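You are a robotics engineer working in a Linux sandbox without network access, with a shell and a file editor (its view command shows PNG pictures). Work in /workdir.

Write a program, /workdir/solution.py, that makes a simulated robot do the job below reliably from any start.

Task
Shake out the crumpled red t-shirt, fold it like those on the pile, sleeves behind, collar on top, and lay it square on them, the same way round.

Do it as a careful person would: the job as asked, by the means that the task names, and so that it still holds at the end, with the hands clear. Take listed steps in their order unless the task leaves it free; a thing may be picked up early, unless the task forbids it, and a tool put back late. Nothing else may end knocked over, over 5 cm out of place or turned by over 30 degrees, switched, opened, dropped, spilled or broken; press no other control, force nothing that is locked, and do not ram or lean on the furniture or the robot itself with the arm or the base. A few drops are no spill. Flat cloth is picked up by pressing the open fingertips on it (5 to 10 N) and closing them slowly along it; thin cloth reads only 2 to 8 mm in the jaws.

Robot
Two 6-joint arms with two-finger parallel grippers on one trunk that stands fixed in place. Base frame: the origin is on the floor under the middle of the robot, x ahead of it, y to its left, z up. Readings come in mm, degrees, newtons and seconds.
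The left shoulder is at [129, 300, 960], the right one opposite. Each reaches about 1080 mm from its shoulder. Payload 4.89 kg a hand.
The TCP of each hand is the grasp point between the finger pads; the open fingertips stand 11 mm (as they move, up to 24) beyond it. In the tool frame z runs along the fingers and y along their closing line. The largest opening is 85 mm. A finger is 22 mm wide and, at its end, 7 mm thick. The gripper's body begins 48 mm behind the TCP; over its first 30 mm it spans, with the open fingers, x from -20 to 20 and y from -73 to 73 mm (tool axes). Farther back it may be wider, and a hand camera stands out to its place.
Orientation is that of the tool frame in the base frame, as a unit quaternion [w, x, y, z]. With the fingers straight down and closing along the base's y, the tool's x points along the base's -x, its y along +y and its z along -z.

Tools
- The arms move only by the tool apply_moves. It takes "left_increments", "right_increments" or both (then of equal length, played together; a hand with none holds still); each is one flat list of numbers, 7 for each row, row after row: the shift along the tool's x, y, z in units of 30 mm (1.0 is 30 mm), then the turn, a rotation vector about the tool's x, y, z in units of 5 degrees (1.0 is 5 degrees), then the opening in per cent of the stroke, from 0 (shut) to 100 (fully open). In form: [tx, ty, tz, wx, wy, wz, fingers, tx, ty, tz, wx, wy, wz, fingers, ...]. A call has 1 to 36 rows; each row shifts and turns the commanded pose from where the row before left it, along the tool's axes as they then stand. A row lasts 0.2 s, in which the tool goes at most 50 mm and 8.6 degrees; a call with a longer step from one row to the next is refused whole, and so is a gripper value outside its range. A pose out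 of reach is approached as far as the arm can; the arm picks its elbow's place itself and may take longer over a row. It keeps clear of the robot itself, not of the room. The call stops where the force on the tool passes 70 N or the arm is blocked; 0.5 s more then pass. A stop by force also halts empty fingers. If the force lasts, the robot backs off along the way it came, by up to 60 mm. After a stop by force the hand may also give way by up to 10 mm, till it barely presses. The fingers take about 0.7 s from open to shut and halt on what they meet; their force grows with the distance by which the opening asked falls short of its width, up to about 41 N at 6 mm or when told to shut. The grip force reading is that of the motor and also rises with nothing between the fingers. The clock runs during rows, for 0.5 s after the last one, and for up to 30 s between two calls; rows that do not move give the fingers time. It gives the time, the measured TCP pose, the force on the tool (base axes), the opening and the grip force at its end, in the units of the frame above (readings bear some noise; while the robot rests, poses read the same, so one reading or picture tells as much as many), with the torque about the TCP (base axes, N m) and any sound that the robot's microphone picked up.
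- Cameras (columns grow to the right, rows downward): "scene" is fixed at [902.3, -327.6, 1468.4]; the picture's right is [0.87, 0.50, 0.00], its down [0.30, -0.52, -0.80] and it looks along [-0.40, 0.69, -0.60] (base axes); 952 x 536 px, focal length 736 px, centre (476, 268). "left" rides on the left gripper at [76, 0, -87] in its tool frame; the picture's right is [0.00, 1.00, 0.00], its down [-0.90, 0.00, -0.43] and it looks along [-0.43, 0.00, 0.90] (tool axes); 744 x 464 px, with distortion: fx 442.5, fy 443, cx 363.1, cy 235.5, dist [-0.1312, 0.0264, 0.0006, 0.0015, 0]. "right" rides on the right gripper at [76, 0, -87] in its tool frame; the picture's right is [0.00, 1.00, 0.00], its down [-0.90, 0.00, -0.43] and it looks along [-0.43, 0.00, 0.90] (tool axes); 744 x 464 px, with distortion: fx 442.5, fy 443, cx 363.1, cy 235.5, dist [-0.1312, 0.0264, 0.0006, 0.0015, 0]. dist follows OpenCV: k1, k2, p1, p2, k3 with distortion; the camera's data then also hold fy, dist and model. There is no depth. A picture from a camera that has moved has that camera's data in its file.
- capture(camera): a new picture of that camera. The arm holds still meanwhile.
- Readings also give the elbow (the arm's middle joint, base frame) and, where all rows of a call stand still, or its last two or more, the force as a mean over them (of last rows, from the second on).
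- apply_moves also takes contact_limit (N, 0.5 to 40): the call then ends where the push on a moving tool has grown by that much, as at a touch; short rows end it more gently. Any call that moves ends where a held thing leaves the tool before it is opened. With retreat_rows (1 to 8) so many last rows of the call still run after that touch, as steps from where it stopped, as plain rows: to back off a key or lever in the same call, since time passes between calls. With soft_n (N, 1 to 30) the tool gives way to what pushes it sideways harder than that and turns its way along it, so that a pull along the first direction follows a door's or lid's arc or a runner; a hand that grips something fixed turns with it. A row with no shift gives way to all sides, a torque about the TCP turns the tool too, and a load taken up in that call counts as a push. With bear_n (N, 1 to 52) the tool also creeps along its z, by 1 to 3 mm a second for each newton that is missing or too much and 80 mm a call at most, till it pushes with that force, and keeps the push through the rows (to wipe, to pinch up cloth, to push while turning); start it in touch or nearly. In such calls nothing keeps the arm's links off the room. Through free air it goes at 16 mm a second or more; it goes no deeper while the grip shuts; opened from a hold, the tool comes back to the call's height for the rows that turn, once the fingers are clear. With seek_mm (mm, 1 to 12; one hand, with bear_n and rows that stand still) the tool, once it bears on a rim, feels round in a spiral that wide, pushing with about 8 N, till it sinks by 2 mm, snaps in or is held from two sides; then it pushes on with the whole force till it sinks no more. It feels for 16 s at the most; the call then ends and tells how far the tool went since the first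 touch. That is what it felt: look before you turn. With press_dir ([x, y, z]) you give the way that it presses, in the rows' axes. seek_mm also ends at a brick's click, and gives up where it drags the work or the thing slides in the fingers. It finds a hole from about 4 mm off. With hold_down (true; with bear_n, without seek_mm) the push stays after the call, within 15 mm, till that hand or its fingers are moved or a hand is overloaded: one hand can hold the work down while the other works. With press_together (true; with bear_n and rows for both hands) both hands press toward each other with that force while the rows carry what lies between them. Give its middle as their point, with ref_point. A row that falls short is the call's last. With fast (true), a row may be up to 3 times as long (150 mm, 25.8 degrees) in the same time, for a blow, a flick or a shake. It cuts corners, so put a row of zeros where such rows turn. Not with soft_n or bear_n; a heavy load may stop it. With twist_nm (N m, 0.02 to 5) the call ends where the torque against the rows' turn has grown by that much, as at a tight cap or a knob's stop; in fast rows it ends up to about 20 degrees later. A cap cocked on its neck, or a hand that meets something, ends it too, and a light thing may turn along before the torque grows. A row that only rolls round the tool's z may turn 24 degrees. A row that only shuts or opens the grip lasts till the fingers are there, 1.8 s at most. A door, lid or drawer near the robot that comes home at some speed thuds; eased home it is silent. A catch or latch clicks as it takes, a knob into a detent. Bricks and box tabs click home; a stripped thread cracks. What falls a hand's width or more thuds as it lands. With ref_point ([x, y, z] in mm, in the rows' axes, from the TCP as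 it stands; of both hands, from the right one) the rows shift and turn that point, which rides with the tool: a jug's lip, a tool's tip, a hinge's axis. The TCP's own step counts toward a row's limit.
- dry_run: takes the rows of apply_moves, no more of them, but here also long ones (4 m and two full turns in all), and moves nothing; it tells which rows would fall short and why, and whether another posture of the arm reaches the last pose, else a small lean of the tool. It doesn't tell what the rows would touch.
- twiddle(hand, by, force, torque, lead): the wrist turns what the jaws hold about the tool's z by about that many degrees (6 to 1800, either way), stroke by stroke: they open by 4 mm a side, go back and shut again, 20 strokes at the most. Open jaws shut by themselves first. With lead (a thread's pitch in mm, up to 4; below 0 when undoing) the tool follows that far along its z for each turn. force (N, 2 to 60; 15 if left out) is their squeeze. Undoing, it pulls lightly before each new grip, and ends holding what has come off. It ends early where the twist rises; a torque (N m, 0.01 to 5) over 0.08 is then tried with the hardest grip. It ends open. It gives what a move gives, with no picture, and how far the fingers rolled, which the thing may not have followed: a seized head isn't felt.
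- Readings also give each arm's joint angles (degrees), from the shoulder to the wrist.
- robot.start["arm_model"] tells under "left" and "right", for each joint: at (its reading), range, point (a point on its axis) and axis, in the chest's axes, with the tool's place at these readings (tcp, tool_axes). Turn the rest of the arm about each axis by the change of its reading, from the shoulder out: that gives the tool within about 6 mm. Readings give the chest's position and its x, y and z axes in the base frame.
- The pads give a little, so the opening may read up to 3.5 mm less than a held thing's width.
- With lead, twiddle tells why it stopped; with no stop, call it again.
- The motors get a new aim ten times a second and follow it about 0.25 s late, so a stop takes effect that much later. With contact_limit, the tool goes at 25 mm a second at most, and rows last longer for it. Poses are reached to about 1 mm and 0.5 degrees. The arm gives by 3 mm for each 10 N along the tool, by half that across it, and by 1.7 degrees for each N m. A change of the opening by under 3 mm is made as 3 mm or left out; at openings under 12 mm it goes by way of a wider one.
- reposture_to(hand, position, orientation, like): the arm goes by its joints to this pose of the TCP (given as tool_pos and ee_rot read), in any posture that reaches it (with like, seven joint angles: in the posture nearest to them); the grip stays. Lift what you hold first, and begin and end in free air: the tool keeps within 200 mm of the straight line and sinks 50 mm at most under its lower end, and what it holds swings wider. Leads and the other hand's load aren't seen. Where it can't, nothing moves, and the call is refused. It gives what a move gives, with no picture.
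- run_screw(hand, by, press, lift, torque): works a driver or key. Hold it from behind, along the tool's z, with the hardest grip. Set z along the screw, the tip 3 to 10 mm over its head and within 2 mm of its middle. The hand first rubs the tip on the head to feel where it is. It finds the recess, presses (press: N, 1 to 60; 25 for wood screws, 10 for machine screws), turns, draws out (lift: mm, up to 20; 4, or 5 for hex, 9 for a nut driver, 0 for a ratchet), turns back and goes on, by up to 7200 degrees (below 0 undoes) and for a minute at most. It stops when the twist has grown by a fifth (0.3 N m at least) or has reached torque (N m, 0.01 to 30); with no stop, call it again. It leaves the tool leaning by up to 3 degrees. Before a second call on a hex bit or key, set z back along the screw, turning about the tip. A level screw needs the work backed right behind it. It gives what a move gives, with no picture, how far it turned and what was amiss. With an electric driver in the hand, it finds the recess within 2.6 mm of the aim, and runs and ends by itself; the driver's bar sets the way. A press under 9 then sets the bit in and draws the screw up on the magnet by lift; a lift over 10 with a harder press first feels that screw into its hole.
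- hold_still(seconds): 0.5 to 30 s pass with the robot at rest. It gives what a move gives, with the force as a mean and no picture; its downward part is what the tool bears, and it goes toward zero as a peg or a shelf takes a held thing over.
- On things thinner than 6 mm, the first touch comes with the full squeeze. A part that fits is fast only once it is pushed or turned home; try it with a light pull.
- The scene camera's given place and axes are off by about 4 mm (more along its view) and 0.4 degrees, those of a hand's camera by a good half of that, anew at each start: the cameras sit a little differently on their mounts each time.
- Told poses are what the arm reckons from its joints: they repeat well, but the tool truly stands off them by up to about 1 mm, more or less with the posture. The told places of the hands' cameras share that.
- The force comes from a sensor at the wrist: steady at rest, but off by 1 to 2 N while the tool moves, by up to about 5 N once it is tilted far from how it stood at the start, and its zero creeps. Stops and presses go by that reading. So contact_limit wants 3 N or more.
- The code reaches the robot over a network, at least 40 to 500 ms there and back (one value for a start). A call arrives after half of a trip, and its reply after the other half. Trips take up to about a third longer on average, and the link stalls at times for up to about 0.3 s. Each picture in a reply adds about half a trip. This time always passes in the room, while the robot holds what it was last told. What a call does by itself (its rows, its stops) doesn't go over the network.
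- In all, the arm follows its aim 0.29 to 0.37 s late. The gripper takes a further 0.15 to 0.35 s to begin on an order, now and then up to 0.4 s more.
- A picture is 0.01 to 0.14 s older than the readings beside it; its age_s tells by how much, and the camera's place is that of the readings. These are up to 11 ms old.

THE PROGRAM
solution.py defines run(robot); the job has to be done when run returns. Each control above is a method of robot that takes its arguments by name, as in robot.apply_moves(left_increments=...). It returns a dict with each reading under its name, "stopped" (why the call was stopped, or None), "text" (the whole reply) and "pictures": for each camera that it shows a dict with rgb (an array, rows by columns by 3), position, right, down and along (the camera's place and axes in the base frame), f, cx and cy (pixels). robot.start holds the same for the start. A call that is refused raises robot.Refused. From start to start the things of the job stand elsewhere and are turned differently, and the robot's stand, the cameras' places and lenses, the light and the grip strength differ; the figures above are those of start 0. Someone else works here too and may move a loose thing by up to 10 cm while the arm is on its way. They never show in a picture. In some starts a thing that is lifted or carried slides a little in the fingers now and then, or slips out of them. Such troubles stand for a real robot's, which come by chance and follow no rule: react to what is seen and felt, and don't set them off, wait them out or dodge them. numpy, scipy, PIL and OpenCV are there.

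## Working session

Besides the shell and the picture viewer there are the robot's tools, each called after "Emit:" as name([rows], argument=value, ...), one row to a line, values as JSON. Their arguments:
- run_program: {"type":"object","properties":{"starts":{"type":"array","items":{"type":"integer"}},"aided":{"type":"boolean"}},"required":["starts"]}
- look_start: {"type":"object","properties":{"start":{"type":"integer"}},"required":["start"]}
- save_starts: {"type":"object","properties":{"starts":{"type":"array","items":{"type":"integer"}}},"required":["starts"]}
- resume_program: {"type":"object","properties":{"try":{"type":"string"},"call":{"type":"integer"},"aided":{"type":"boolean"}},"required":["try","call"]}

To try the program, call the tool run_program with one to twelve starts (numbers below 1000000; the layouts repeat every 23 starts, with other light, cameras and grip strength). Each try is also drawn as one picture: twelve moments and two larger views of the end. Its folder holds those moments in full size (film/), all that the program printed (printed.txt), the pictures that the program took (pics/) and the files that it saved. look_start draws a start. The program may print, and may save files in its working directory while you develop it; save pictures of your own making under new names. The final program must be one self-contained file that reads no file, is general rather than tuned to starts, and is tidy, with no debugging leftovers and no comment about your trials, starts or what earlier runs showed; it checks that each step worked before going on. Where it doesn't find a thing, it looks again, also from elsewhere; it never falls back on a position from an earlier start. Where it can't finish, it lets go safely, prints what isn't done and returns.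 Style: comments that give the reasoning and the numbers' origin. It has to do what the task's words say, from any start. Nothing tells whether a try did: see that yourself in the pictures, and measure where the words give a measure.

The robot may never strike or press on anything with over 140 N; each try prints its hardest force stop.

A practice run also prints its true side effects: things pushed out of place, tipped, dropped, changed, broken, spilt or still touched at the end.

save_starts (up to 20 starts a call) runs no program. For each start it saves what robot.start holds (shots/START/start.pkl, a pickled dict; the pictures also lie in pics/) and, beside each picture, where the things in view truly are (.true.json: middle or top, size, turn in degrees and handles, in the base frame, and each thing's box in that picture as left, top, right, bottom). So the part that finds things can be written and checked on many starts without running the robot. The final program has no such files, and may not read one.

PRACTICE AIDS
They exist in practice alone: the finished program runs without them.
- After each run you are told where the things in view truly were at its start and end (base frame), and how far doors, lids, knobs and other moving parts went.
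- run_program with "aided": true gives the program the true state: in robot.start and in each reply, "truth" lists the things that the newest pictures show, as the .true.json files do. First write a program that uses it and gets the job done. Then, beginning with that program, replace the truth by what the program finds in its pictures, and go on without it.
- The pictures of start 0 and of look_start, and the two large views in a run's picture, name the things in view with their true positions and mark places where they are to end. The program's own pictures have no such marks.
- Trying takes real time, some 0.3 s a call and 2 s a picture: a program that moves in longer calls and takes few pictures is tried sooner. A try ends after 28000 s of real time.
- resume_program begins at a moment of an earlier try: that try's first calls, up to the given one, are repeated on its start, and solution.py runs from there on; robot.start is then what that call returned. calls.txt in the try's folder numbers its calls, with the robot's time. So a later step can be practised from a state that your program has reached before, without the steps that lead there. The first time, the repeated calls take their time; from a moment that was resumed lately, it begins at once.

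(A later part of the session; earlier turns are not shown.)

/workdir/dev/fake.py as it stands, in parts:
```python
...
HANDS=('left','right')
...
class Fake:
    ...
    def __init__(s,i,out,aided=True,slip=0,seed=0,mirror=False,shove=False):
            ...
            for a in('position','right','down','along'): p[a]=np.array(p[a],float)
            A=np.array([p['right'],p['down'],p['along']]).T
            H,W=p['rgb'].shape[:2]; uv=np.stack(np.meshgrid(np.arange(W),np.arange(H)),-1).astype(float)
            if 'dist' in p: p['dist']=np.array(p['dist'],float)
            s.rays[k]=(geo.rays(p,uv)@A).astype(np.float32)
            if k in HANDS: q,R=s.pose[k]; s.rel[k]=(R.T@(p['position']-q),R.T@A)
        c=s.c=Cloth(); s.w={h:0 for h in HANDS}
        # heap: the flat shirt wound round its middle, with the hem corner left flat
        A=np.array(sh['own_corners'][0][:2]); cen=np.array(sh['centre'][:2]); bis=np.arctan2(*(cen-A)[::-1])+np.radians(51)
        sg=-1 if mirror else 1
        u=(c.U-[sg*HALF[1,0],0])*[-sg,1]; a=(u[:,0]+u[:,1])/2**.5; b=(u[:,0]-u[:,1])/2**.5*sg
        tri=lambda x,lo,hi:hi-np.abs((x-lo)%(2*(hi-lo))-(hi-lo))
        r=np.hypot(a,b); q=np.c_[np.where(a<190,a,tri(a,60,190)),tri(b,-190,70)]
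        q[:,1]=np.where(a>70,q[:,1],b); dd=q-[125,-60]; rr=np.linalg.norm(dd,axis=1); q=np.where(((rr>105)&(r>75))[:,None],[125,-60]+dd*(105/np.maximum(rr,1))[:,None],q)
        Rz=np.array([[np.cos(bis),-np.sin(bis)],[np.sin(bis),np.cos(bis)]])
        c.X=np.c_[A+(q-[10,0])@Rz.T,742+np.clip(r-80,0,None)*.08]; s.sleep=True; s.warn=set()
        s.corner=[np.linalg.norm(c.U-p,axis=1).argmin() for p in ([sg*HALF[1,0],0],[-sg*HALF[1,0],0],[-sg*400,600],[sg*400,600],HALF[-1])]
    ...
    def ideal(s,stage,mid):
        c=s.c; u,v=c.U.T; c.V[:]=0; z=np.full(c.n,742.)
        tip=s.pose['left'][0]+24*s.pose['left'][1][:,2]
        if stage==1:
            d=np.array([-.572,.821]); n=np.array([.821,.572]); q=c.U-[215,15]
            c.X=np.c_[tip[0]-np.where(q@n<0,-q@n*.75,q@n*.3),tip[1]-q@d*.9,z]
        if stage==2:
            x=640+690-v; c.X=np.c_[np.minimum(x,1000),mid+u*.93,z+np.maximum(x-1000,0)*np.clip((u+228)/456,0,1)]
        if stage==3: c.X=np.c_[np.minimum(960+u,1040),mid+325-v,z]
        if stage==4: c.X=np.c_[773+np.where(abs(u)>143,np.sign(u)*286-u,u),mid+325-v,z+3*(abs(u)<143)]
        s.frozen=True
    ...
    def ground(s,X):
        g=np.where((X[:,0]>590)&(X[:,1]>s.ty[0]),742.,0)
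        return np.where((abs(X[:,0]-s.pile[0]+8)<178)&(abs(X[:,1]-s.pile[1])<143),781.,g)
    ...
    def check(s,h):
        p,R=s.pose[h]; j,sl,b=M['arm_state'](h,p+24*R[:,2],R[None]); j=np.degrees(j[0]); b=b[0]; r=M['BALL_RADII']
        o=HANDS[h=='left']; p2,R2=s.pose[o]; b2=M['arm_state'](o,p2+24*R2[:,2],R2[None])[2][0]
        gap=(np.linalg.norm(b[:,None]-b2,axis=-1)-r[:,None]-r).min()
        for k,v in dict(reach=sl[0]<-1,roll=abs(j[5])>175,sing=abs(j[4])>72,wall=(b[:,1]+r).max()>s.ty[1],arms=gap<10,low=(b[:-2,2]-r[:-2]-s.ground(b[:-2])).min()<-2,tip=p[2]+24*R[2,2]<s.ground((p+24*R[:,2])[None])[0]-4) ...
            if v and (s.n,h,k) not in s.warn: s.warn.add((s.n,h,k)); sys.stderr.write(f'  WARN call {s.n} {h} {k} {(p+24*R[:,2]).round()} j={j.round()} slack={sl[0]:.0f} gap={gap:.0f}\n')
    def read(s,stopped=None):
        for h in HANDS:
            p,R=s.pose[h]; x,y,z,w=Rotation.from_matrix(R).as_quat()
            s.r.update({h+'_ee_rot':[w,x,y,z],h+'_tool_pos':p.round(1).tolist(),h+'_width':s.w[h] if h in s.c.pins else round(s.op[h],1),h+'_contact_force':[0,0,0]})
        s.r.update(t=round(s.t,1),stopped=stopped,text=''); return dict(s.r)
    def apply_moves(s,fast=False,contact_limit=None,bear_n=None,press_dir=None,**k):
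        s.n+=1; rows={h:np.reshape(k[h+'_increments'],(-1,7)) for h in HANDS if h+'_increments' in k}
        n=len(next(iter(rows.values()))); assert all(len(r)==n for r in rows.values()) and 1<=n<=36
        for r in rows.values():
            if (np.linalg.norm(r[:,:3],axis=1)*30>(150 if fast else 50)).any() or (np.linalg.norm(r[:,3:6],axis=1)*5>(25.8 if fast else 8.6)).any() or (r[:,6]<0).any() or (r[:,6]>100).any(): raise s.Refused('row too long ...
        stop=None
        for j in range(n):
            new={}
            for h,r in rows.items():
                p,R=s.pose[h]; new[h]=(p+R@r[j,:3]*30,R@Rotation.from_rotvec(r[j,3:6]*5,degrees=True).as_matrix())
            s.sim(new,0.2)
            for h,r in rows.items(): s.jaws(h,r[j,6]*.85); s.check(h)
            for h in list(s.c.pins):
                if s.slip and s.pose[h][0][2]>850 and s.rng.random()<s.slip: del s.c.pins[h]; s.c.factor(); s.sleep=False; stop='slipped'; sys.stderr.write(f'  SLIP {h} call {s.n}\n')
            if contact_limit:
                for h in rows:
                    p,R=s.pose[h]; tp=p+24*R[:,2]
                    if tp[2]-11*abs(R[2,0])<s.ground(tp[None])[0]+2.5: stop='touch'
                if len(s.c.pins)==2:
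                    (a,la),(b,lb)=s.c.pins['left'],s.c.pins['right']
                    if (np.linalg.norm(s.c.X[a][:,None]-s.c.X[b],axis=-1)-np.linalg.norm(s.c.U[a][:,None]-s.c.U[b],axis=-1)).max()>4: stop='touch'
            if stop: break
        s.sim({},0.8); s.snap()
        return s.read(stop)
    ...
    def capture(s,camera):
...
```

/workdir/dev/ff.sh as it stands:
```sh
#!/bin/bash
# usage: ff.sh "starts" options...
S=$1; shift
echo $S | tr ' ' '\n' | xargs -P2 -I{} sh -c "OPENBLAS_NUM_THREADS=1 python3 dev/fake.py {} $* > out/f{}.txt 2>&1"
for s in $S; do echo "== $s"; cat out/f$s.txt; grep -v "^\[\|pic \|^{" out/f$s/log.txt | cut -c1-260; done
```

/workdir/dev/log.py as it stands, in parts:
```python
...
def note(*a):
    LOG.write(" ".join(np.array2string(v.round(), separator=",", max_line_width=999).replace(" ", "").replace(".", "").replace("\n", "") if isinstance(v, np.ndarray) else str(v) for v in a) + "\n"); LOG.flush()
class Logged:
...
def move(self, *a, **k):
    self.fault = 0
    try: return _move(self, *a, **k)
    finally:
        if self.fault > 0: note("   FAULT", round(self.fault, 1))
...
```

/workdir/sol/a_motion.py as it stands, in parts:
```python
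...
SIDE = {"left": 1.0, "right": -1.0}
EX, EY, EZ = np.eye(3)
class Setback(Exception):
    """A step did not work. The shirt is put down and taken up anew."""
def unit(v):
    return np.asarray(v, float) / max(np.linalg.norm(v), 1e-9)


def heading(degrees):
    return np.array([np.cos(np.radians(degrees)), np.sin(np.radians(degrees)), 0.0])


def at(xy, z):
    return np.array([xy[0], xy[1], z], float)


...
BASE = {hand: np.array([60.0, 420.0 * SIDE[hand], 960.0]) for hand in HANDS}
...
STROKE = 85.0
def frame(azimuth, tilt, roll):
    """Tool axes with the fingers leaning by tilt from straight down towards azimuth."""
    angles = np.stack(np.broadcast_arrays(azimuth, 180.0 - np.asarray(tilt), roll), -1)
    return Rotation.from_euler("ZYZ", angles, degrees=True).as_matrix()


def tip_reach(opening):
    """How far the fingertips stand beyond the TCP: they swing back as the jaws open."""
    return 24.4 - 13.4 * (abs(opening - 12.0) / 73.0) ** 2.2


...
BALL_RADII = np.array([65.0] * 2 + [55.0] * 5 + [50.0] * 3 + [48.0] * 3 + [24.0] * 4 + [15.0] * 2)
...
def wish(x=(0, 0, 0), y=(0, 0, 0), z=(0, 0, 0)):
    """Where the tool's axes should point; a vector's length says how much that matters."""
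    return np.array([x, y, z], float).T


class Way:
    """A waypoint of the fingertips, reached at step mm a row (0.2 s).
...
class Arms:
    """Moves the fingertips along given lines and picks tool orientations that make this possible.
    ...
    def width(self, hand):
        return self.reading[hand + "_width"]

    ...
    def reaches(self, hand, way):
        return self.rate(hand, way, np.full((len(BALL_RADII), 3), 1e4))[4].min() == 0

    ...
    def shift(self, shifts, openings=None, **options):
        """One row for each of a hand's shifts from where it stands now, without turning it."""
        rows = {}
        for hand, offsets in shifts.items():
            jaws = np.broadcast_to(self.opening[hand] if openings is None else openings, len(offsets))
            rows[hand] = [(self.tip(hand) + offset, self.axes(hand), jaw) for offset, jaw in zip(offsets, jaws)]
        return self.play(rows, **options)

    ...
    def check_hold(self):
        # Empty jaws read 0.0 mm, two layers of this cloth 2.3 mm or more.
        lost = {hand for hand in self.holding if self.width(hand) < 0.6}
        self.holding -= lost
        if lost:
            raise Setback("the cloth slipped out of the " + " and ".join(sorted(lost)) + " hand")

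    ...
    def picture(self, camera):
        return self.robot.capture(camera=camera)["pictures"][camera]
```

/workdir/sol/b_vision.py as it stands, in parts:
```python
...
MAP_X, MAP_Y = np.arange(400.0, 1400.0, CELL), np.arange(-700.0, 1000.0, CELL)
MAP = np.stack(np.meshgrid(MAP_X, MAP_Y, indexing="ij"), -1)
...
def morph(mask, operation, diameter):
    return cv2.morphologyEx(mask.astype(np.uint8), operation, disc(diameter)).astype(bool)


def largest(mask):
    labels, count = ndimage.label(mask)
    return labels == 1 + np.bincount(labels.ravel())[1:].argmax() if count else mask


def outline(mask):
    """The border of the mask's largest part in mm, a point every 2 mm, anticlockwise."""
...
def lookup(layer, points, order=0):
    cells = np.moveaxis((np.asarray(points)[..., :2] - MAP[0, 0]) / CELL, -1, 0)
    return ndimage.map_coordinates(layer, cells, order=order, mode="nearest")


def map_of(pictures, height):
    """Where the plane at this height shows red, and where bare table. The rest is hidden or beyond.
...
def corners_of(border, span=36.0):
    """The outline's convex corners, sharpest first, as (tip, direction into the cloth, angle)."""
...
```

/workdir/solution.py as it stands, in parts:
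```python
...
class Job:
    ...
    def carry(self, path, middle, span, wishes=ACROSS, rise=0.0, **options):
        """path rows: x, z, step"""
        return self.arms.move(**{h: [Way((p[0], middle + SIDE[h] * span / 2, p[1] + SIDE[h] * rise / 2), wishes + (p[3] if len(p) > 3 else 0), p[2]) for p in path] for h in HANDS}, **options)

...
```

```bash
cd /workdir; echo '[[0,0],[224,0],[228,405],[277,386],[357,508],[192,613],[85,650],[72,672],[40,665],[0,662]]' > dev/half.json
cat > dev/e5.py <<'E'

TABLE = 740.0
HALF_WIDTH, LENGTH, SLEEVE = 225.0, 672.0, 357.0
DOWN = wish(z=-0.3 * EZ)
ACROSS = wish(y=1.5 * EY, z=-0.3 * EZ)


def looking(azimuth=0.0, tilt=0.0, roll=0.0):
    return 3 * frame(azimuth, tilt, roll)


def fit_line(points):
    vx, vy, x0, y0 = cv2.fitLine(points.astype(np.float32), cv2.DIST_HUBER, 2.0, 0.01, 0.01).ravel().astype(float)
    direction = np.array([vx, vy]) * np.sign((points[-1] - points[0]) @ [vx, vy])
    return np.array([x0, y0]), direction, np.percentile(abs((points - [x0, y0]) @ [-vy, vx]), 90)


def left_of(direction):
    return np.array([-direction[1], direction[0]])


def crossing(mask, origin, direction, reach=750.0):
    run = np.arange(-reach, reach, 1.0)
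    inside = run[largest(lookup(mask, origin + np.outer(run, direction)))]
    return (inside[0], inside[-1]) if len(inside) else (0.0, 0.0)


class Job:
    def __init__(self, robot, v):
        self.robot, self.v = robot, v
        self.arms = Arms(robot)
        self.ideal = robot.robot.ideal if type(robot.robot).__name__ == 'Fake' else (lambda *a: 0)

    def clearance(self, balls):
        x, y, z = np.moveaxis(balls, -1, 0)
        over_pile = (abs(x - self.pile[0]) < 186 + BALL_RADII) & (abs(y - self.pile[1]) < 143 + BALL_RADII)
        below = np.where(over_pile, 779.0, np.where(x > self.front - BALL_RADII, TABLE, 0.0))
        gaps = np.minimum(self.wall - y, self.back - x) - 25
        gaps[:, :-2] = np.minimum(gaps, z - below - 5)[:, :-2]
        return (gaps - BALL_RADII).min(1)

    def view(self, **places):
        ways = {}
        for h, p in places.items():
            self.arms.opening[h] = STROKE
            ways[h] = [Way(p if len(p) == 3 else at(p, 1290), looking())]
        self.arms.move(**ways)
        return [self.arms.picture(h) for h in places]

    def survey(self):
        pictures = self.view(left=(650, 300), right=(630, -200))
        red, bare = map_of(pictures, TABLE)
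        top = largest(morph(red | bare, cv2.MORPH_OPEN, 60))
        rows, columns = np.flatnonzero(top.sum(1) > 150), np.flatnonzero(top.sum(0) > 100)
        self.front, self.back, self.wall = MAP_X[rows[0]], MAP_X[rows[-1]], MAP_Y[columns[-1]]
        red, _ = map_of(pictures[1:], 775)
        m = largest(morph(red & (MAP[..., 1] < self.wall - 860), cv2.MORPH_OPEN, 100))
        lo, hi = MAP[m].min(0), MAP[m].max(0)
        self.pile = np.array([lo[0] + 189, (lo[1] + hi[1]) / 2])
        note("room", self.front, self.back, self.wall, self.pile, lo, hi)
        self.arms.clearance = self.clearance

    def pinch(self, spots, opening=42.0, thick=3.3):
        arms, v = self.arms, self.v
        for attempt in range(2):
            ways = {}
            for h, (xy, wishes) in spots.items():
                arms.opening[h] = opening
                ways[h] = [Way(at(xy, TABLE + 80), wishes), Way(at(xy, TABLE + 16), 2 * wishes, 40, level=True)][attempt:]
            arms.move(**ways)
            for h in spots:
                if not arms.shift({h: np.outer(-3.0 * np.arange(1, 8), EZ)}, contact_limit=4):
                    raise Setback("no touch")
            jaws = np.array([1, 0.7, 0.35, 0]) * opening
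            shifts = {}
            for h in spots:
                axes = arms.axes(h)
                note("   pinch", h, arms.tip(h), "z", axes[:, 2] * 100, "x", axes[:, 0] * 100)
                shifts[h] = np.outer(-v["press"] - attempt + (tip_reach(opening) - tip_reach(jaws)) * axes[2, 2], EZ)
            arms.shift(shifts, jaws)
            arms.holding |= set(spots)
            spots = {h: spot for h, spot in spots.items() if arms.width(h) < thick}
            if not spots or attempt:
                break
            arms.holding -= set(spots)
            arms.shift({h: [0.1 * EZ, 0.2 * EZ, 1.5 * EZ, 10 * EZ] for h in spots}, [opening * 0.4, opening * 0.8, opening, opening])
            opening += 8
        arms.check_hold()

    def let_go(self, hands, opening=40.0):
        arms = self.arms
        arms.holding -= set(hands)
        shifts = {}
        for h in hands:
            back = -arms.axes(h)[:, 2]
            lift = EZ * abs(arms.axes(h)[2, 1]) * opening / 2
            shifts[h] = [lift / 2, lift, lift + 0.1 * EZ, lift + 25 * back + 3 * EZ, lift + 60 * back + 20 * EZ]
        arms.shift(shifts, [opening / 2] + [opening] * 4)

    def shake(self, hands, way=-90 * EZ, times=2):
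        self.arms.shift({h: [way, way, 0 * way, 0 * way] * times for h in hands})

    def carry(self, path, middle, span, wishes=ACROSS, rise=0.0, **options):
        """path rows: x, z, step"""
        return self.arms.move(**{h: [Way((p[0], middle + SIDE[h] * span / 2, p[1] + SIDE[h] * rise / 2), wishes + (p[3] if len(p) > 3 else 0), p[2]) for p in path] for h in HANDS}, **options)

    def span(self):
        return np.linalg.norm(self.arms.tip("left") - self.arms.tip("right"))

    def tighten(self, longest, force=4, slack=12):
        arms = self.arms
        more = unit(arms.tip("left") - arms.tip("right")) * (longest - self.span()) / 2
        arms.shift({h: np.outer(np.arange(1, 21) / 20, SIDE[h] * more) for h in HANDS}, contact_limit=force)
        note("taut", self.span())
        return self.span() - slack

    def truth(self):
        t = self.robot.truth
        return np.array(t["own_corners"], float), np.array(t["neck"], float)

    def cloth(self, pictures, height=TABLE + 3):
        red, bare = map_of(pictures, height)
        return largest(red & (MAP[..., 1] > self.pile[1] + 158) & (MAP[..., 0] > self.front - 20))

    def corner(self, h, p, inward):
        close = np.cross(EZ, at(inward, 0))
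        close *= np.sign(close @ np.cross(EZ, at(p, 0) - BASE[h]))
        return {h: (p[:2], wish(y=close, z=-0.5 * EZ))}

    def take_first_corner(self):
        oc, _ = self.truth(); c = np.array(self.robot.truth["centre"])
        inward = heading(np.degrees(np.arctan2(*(c - oc[0])[1::-1])) + 51)
        self.pinch(self.corner("left", oc[0] + 17 * inward, inward))

    def take_second_corner(self):
        arms, v = self.arms, self.v
        arms.opening["right"] = STROKE
        top = np.array([760, self.pile[1] + 440, 1600])
        way = unit(at(top - BASE["right"], 0))
        w = wish(z=3 * way, x=-2 * EZ)
        target = top - v["depth"] * EZ
        arms.move(left=[Way(arms.tip("left") + [-20, 0, 150], step=70), Way(top, step=100)], right=[Way(arms.tip("right")), Way(target - 330 * way + 60 * EZ, w)])
        self.shake(["left"], times=1)
        arms.picture("right")
        arms.move(right=[Way(target - 150 * way, w), Way(target + 25 * way, w, 60)])
        arms.shift({"right": [EZ * 0.1, EZ * 0.2]}, [30, 0])
        arms.holding.add("right")
        arms.check_hold()
        span = self.span() - 15
        for attempt in range(2):
            mid = self.pile[1] + 630 - span / 2
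            self.carry([(700, 1380, 80)], mid, span)
            self.shake(HANDS, -70 * EZ, 1)
            self.carry([(610, 1260, 70), (620, 1170, 45), (1020, 810, 45)], mid, span)
            self.let_go(["right"], 50)
            self.ideal(1, mid)
            border = outline(self.cloth(self.view(right=(620, self.pile[1] + 260, 1230))))
            oc, _ = self.truth()
            cs = corners_of(border)
            tip, inward, angle = min(cs, key=lambda c: np.linalg.norm(c[0] - oc[1, :2]))
            note("B", tip, angle, oc[1], "dist", np.linalg.norm(tip - arms.tip("left")[:2]))
            if np.linalg.norm(tip - oc[1, :2]) < 30:
                break
            tip, inward, angle = min([c for c in cs if c[0][0] > 600], key=lambda c: c[0][0])
            self.pinch(self.corner("right", tip + 32 * inward, inward))
            span = self.span()
        else:
            raise Setback("no B")
        self.pinch(self.corner("right", tip + v["bin"] * inward, inward))

    def shake_out(self):
        arms, v = self.arms, self.v
        mid = min(self.pile[1] + 420, 200)
        arms.move(**{h: [Way(arms.tip(h) + [0, 0, 120], step=70), Way((750, mid + SIDE[h] * 180, 1480), ACROSS, 90)] for h in HANDS})
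        span = self.tighten(470)
        self.carry([(750, 1480, 40)], mid, span)
        self.shake(HANDS, -v["shake"] * EX)
        down = TABLE + LENGTH - 10
        self.carry([(635, down + 50, 60), (635, down + 40, 60), (1005, down - 330, 50)], mid, span)
        self.let_go(["right"])
        self.ideal(2, mid)
        cloth = self.cloth(self.view(right=(580, mid - 40, 1080)))
        near = MAP[cloth]
        neck = near[near[:, 0] < near[:, 0].min() + 45].mean(0)
        border = outline(cloth)
        i = np.where(border[:, 0] < neck[0] + 110, abs(np.linalg.norm(border - neck, axis=1) - v["neck"]) + 1e3 * (border[:, 1] < neck[1]), 1e4).argmin()
        along = unit(border[(i + 10) % len(border)] - border[i - 10])
        note("neck", neck, self.truth()[1], "edge", border[i])
        self.pinch({"right": (border[i] + 15 * left_of(along), wish(x=at(along, 0) * 1.2, z=-0.5 * EZ))})

    def lay_on_side(self):
        arms, v = self.arms, self.v
        span, mid, rise = 580, self.pile[1] + 550, v["rise"]
        arms.move(left=[Way(arms.tip("left") + [-40, 40, 60], DOWN, 70), Way((760, mid + span / 2, 1360 + rise / 2), ACROSS, 90)],
                  right=[Way(arms.tip("right") + [20, -20, 140], DOWN, 70), Way((760, mid - span / 2, 1360 - rise / 2), DOWN, 90)])
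        span = self.tighten(710)
        flat = np.sqrt(span ** 2 - rise ** 2)
        wishes = {"left": wish(y=0.7 * EY, z=-0.3 * EZ), "right": DOWN}
        def go(*poses):
            arms.move(**{h: [Way((p[i], mid + SIDE[h] * np.sqrt(span ** 2 - (p[0] - p[1]) ** 2 - p[3] ** 2) / 2, p[2] + SIDE[h] * p[3] / 2), wishes[h], p[4]) for p in poses] for i, h in enumerate(HANDS)})
        go((760, 760, 1360, rise, 40))
        self.shake(HANDS, -v["shake"] * EX, v["times"])
        arms.picture("scene")
        far = 1000
        while not arms.reaches("right", Way((far + 6, mid - span / 2, 785))): far -= 5
        x, z = v["edge"]
        go((x, x, 1340, rise, 70), (x, x, z, rise, 50), (x, x, z - 2, rise, 50), (far + 70, far, 790, 10, 45))
        self.let_go(HANDS)
        self.ideal(3, mid)

    def fold_sides(self):
        arms, v = self.arms, self.v
        mid = self.pile[1] + 550
        cloth = self.cloth(self.view(left=(640, mid + 170, 1270), right=(630, mid - 230, 1200)))
        oc, neck = self.truth()
        cells = MAP[cloth]
        hem = cells[:, 1].max()
        ys = np.arange(hem - 330, hem - 70, 4.0)
        seam = np.array([[cells[abs(cells[:, 1] - y) < 1.5, 0].min(), y] for y in ys])
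        point, down, wobble = fit_line(seam)
        across = -left_of(down)
        origin = point + across * (HALF_WIDTH - 143)
        top, bottom = crossing(cloth, origin, down)
        corner = crossing(cloth, point + 25 * across, down)[1]
        note("side", point, oc[1], "down", down * 100, "length", bottom - top, "wobble", wobble, "corner", bottom - corner)
        if not 590 < bottom - top < 680 or wobble > 10:
            raise Setback("side")
        p2, p1 = origin + (bottom - v["jin"]) * down, origin + (top + v["jin"]) * down
        w = wish(x=-1.5 * at(down, 0), z=-EZ)
        self.pinch({"left": (p2, w), "right": (p1, w)}, v["jop"])
        span = self.span() - 10
        mid = self.pile[1] + 143 + 30 + 40 + v["jin"] + span / 2
        ridge = v["jop"] / 2
        line = wish(x=-1.5 * EY, z=-0.3 * EZ)
        near = 630.0
        turn, fall = 286 - ridge + v["extra"], 143 + SLEEVE - ridge
        x0 = near + 286 - (SLEEVE - 143)
        arms.move(**{h: [Way(arms.tip(h) + [20, 0, 130], line, 45), Way((800, mid + SIDE[h] * span / 2, TABLE + fall + 90), line, 70)] for h in HANDS})
        span = self.tighten(span + 70, 3, v["jslack"])
        self.carry([(800, TABLE + fall + 90, 40)], mid, span, line)
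        self.shake(HANDS, v["jshake"], 2)
        arms.picture("scene")
        lean = wish(z=2 * unit(1.3 * EX - EZ))
        s = v["step"]
        self.carry([(x0 - 30, TABLE + fall + 40, 40), (x0 - 30, TABLE + fall + 35, 40), (x0 - 30, TABLE + fall + 30, 40), (near + 286, TABLE + turn, s), (near + 286, TABLE + turn, s), (near + 286, TABLE + turn, s),
                    (near + ridge + 45, TABLE + 55, s, lean), (near + ridge, TABLE + 18, 25, lean)], mid, span, line)
        self.let_go(HANDS, 30)
        self.ideal(4, mid)

    def fold_onto_pile(self):
        arms, v = self.arms, self.v
        mid = self.pile[1] + 530
        cloth = self.cloth(self.view(left=(650, mid + 130, 1270), right=(640, mid - 290, 1150)), TABLE + 6)
        cells = MAP[cloth]
        ys = np.arange(cells[:, 1].min() + 80, cells[:, 1].max() - 30, 20.0)
        edges = np.array([[f(cells[abs(cells[:, 1] - y) < 1.5, 0]) for f in (np.min, np.max)] for y in ys])
        note("strip", cells.min(0), cells.max(0), edges.T)
        origin, down, _ = fit_line(np.c_[edges.mean(1), ys])
        across = -left_of(down)
        top = (cells @ down).min()
        middle = origin + down * (top + v["half"] - origin @ down)
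        near, far = crossing(cloth, middle, across)
        note("length", np.percentile(cells @ down, 99.5) - top, "width", far - near, "middle", middle)
        if not 230 < far - near < 340: raise Setback("strip")
        pr, pl = middle + (near + v["hin"]) * across, middle + (far - v["hin"]) * across
        w = wish(x=-1.5 * at(across, 0), z=-EZ)
        self.pinch({"left": (pl, w), "right": (pr, w)}, v["hop"], 3.6)
        span = self.span() + 5
        ridge = v["hop"] / 2
        drop = v["half"] - ridge
        py, top = self.pile[1], 781.0
        far = self.pile[0] + 175
        def pose(c, a, step, extra=DOWN):
            return {h: Way(np.array(c) + SIDE[h] * span / 2 * heading(a), wish(x=-1.5 * heading(a)) + extra, step) for h in HANDS}
        def go(poses):
            arms.move(**{h: [p[h] for p in poses] for h in HANDS})
        c = (pl + pr) / 2
        high = top + drop + 45
        a0 = np.degrees(np.arctan2(across[1], across[0]))
        go([pose(at(c, 860), a0, 40), pose(at(c - [0, 50], high), a0 + 10, 55)])
        arms.picture("scene")
        x = far + 10
        while x > far - 120 and not all(arms.reaches("left", Way((x, py + span / 2, top + drop + dz))) for dz in (22, -70)): x -= 4
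        throw = (far + v["beyond"] - x) * v["gain"]
        note("touch", x, throw)
        go([pose((800, (c[1] + py) / 2, high), 50, 60), pose((x - throw - 40, py, high), 90, 60), pose((x, py, top + drop + 22), 90, 40)])
        arms.shift({h: [-throw * EX * k for k in (0.2, 0.4, 0.6, 0.8, 1, 1, 1)] for h in HANDS})
        arms.picture("left")
        arms.shift({h: [[throw / 2, 0, 0], [throw, 0, -3], [throw, 0, -18], [throw - 2, 0, -80], [throw - 6, 0, -95]] for h in HANDS})
        arms.picture("left"); arms.picture("right"); arms.picture("scene")
        end = far - v["half"] + ridge + 5
        lean = wish(z=2 * unit(1.5 * EX - EZ))
        go([pose((end + 50, py, top + 62), 90, v["step"], lean), pose((end, py, top + 22), 90, 25, lean)])
        arms.picture("right")
        self.let_go(HANDS, 30)
        self.view(left=(620, py + 420, 1200), right=(700, py, 1150))
        arms.picture("scene")

BASEV = dict(depth=660, shake=90, times=2, step=45, bin=30, neck=105, rise=30, edge=(545, 1150), jin=24, jop=42, press=1.3, jslack=8, jshake=-60 * EX,
             extra=5, half=362, hin=24, hop=48, beyond=25, gain=1.0)
VARS = {758: {}, 773: dict(rise=-20, shake=120, edge=(560, 1230), jop=52, hop=60, press=2.0, jshake=-50 * EZ),
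        760: dict(rise=80, shake=110, times=3, step=34, extra=-5, hin=18, hop=54, press=1.6),
        799: dict(), 789: dict(), 743: dict(rise=0, edge=(520, 1100), gain=1.1, jin=30)}
STAGES = ["survey", "take_first_corner", "take_second_corner", "shake_out", "lay_on_side", "fold_sides", "fold_onto_pile"]

def run(robot):
    robot = Logged(robot)
    stages = STAGES
    if robot.start["t"] > 5:
        job = Job(robot, {**BASEV})
        job.front, job.back, job.wall, job.pile = 590, 1290, 698, np.array([851.0, -333.0])
        job.arms.clearance = job.clearance
        stages = STAGES[5:]
    else:
        c = robot.truth["centre"][0]
        job = Job(robot, {**BASEV, **VARS[min(VARS, key=lambda k: abs(k - c))]})
    note(job.v)
    try:
        for stage in stages:
            getattr(job, stage)()
    except Exception:
        note(traceback.format_exc())
        for c in ("scene", "left", "right"): robot.capture(camera=c)
E
python3 - <<'E'
f=open('dev/fake.py').read()
f=f.replace("x=640+690-v","x=640+672-v").replace("np.minimum(960+u,1040)","np.minimum(890+u,1060)")
f=f.replace("                if len(s.c.pins)==2:\n","                if len(s.c.pins)==2 and len(rows)==2:\n")
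f=f.replace("if tp[2]-11*abs(R[2,0])<s.ground(tp[None])[0]+2.5: stop='touch'","if tp[2]-11*abs(R[2,0])<s.ground(tp[None])[0]+1.5: stop='touch'")
f=f.replace("s.ground((p+24*R[:,2])[None])[0]-4).items()","s.ground((p+24*R[:,2])[None])[0]-7).items()")
open('dev/fake.py','w').write(f)
E
cat sol/a_motion.py sol/b_vision.py dev/log.py dev/e5.py > solution.py; dev/ff.sh "20 7 0 3" | grep -v "   pinch"
```

```text
== 20
start 20: t=136 real=42 x [-189.  148.] y [-169.  157.] neck [137. -11.  12.]
room 592.0 1288.0 698.0 [851,-334] [662,-478] [1018,-190]
B [744,80] 104.41718875833662 [743,81,742] dist 349.90851284675125
taut 365.4556615490656
neck [668,86] [650,86,742] edge [672,191]
taut 592.9835505092641
side [664,348] [666,541,742] down [-0,100] length 629.0 wobble 2.0000043711388287 corner 0.0
taut 569.5608261167281
strip [632,-158] [912,514] [[636,636,636,634,638,634,638,634,638,632,640,632,640,632,640,632,640,632,640,632,640,632,638,634,638,636,638,636,636],[908,908,908,910,908,910,906,910,906,912,906,912,906,912,904,912,906,912,906,912,906,912,906,910,906,910,908,910,9
length 668.0475253737043 width 267.0 middle [772,204]
touch 948.0 113.30000000000001
== 7
start 7: t=137 real=43 x [-193.   69.] y [-150.  152.] neck [-17.  -7.  12.]
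room 592.0 1288.0 898.0 [853,-133] [664,-276] [1018,10]
B [745,282] 104.69390378681364 [743,282,742] dist 348.63950163566807
taut 365.59142444336743
neck [668,200] [650,200,742] edge [672,304]
taut 591.6869748391529
side [664,558] [666,742,742] down [-0,100] length 631.0 wobble 2.0000052628511495 corner 0.0
taut 586.9697915033003
strip [632,44] [912,716] [[636,636,636,634,638,634,638,634,638,632,638,632,640,632,640,632,640,632,640,632,638,632,638,634,638,636,636,636,636],[908,910,908,910,908,910,906,910,906,912,906,912,906,912,904,912,906,912,906,912,906,910,906,910,908,910,908,910,908
length 668.0301594665274 width 267.0 middle [772,406]
touch 1038.0 15.0
== 0
start 0: t=136 real=46 x [-187.   79.] y [-152.  158.] neck [23. 12. 12.]
room 592.0 1288.0 798.0 [851,-233] [662,-376] [1018,-90]
B [745,182] 104.2698012664391 [743,182,742] dist 348.73510175115774
taut 365.48341936233356
neck [668,187] [650,187,742] edge [671,292]
taut 592.9943307257878
side [664,458] [666,642,742] down [-0,100] length 631.0 wobble 2.0000046334071584 corner 0.0
taut 574.8980321290702
strip [632,-56] [912,616] [[636,636,636,634,638,634,638,634,638,632,640,632,640,632,642,632,640,632,640,632,640,632,638,634,638,634,638,636,636],[908,908,908,910,908,910,906,910,906,912,906,912,906,912,904,912,904,912,906,912,906,910,906,910,908,910,908,910,90
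length 668.0000061012355 width 267.0 middle [772,306]
touch 1012.0 42.900000000000006
== 3
start 3: t=136 real=44 x [-199.   95.] y [-154.  151.] neck [ -1. -13.  12.]
room 592.0 1288.0 798.0 [853,-233] [664,-376] [1018,-90]
B [745,182] 103.42602103242649 [743,182,742] dist 349.67166604640295
taut 365.48343090188797
neck [668,187] [650,187,742] edge [671,292]
taut 593.3485445782134
side [664,444] [666,642,742] down [-0,100] length 631.0 wobble 2.0000037941482365 corner 0.0
taut 587.0542988332958
strip [632,-56] [912,616] [[636,636,636,634,638,634,638,634,638,632,640,632,640,632,640,632,640,632,640,632,638,632,638,634,638,634,636,636,636],[908,910,908,910,908,910,908,912,906,912,906,912,906,912,906,912,904,912,906,912,906,910,906,910,908,910,908,910,90
length 668.1220323760365 width 267.0 middle [772,306]
touch 1014.0 39.0
```

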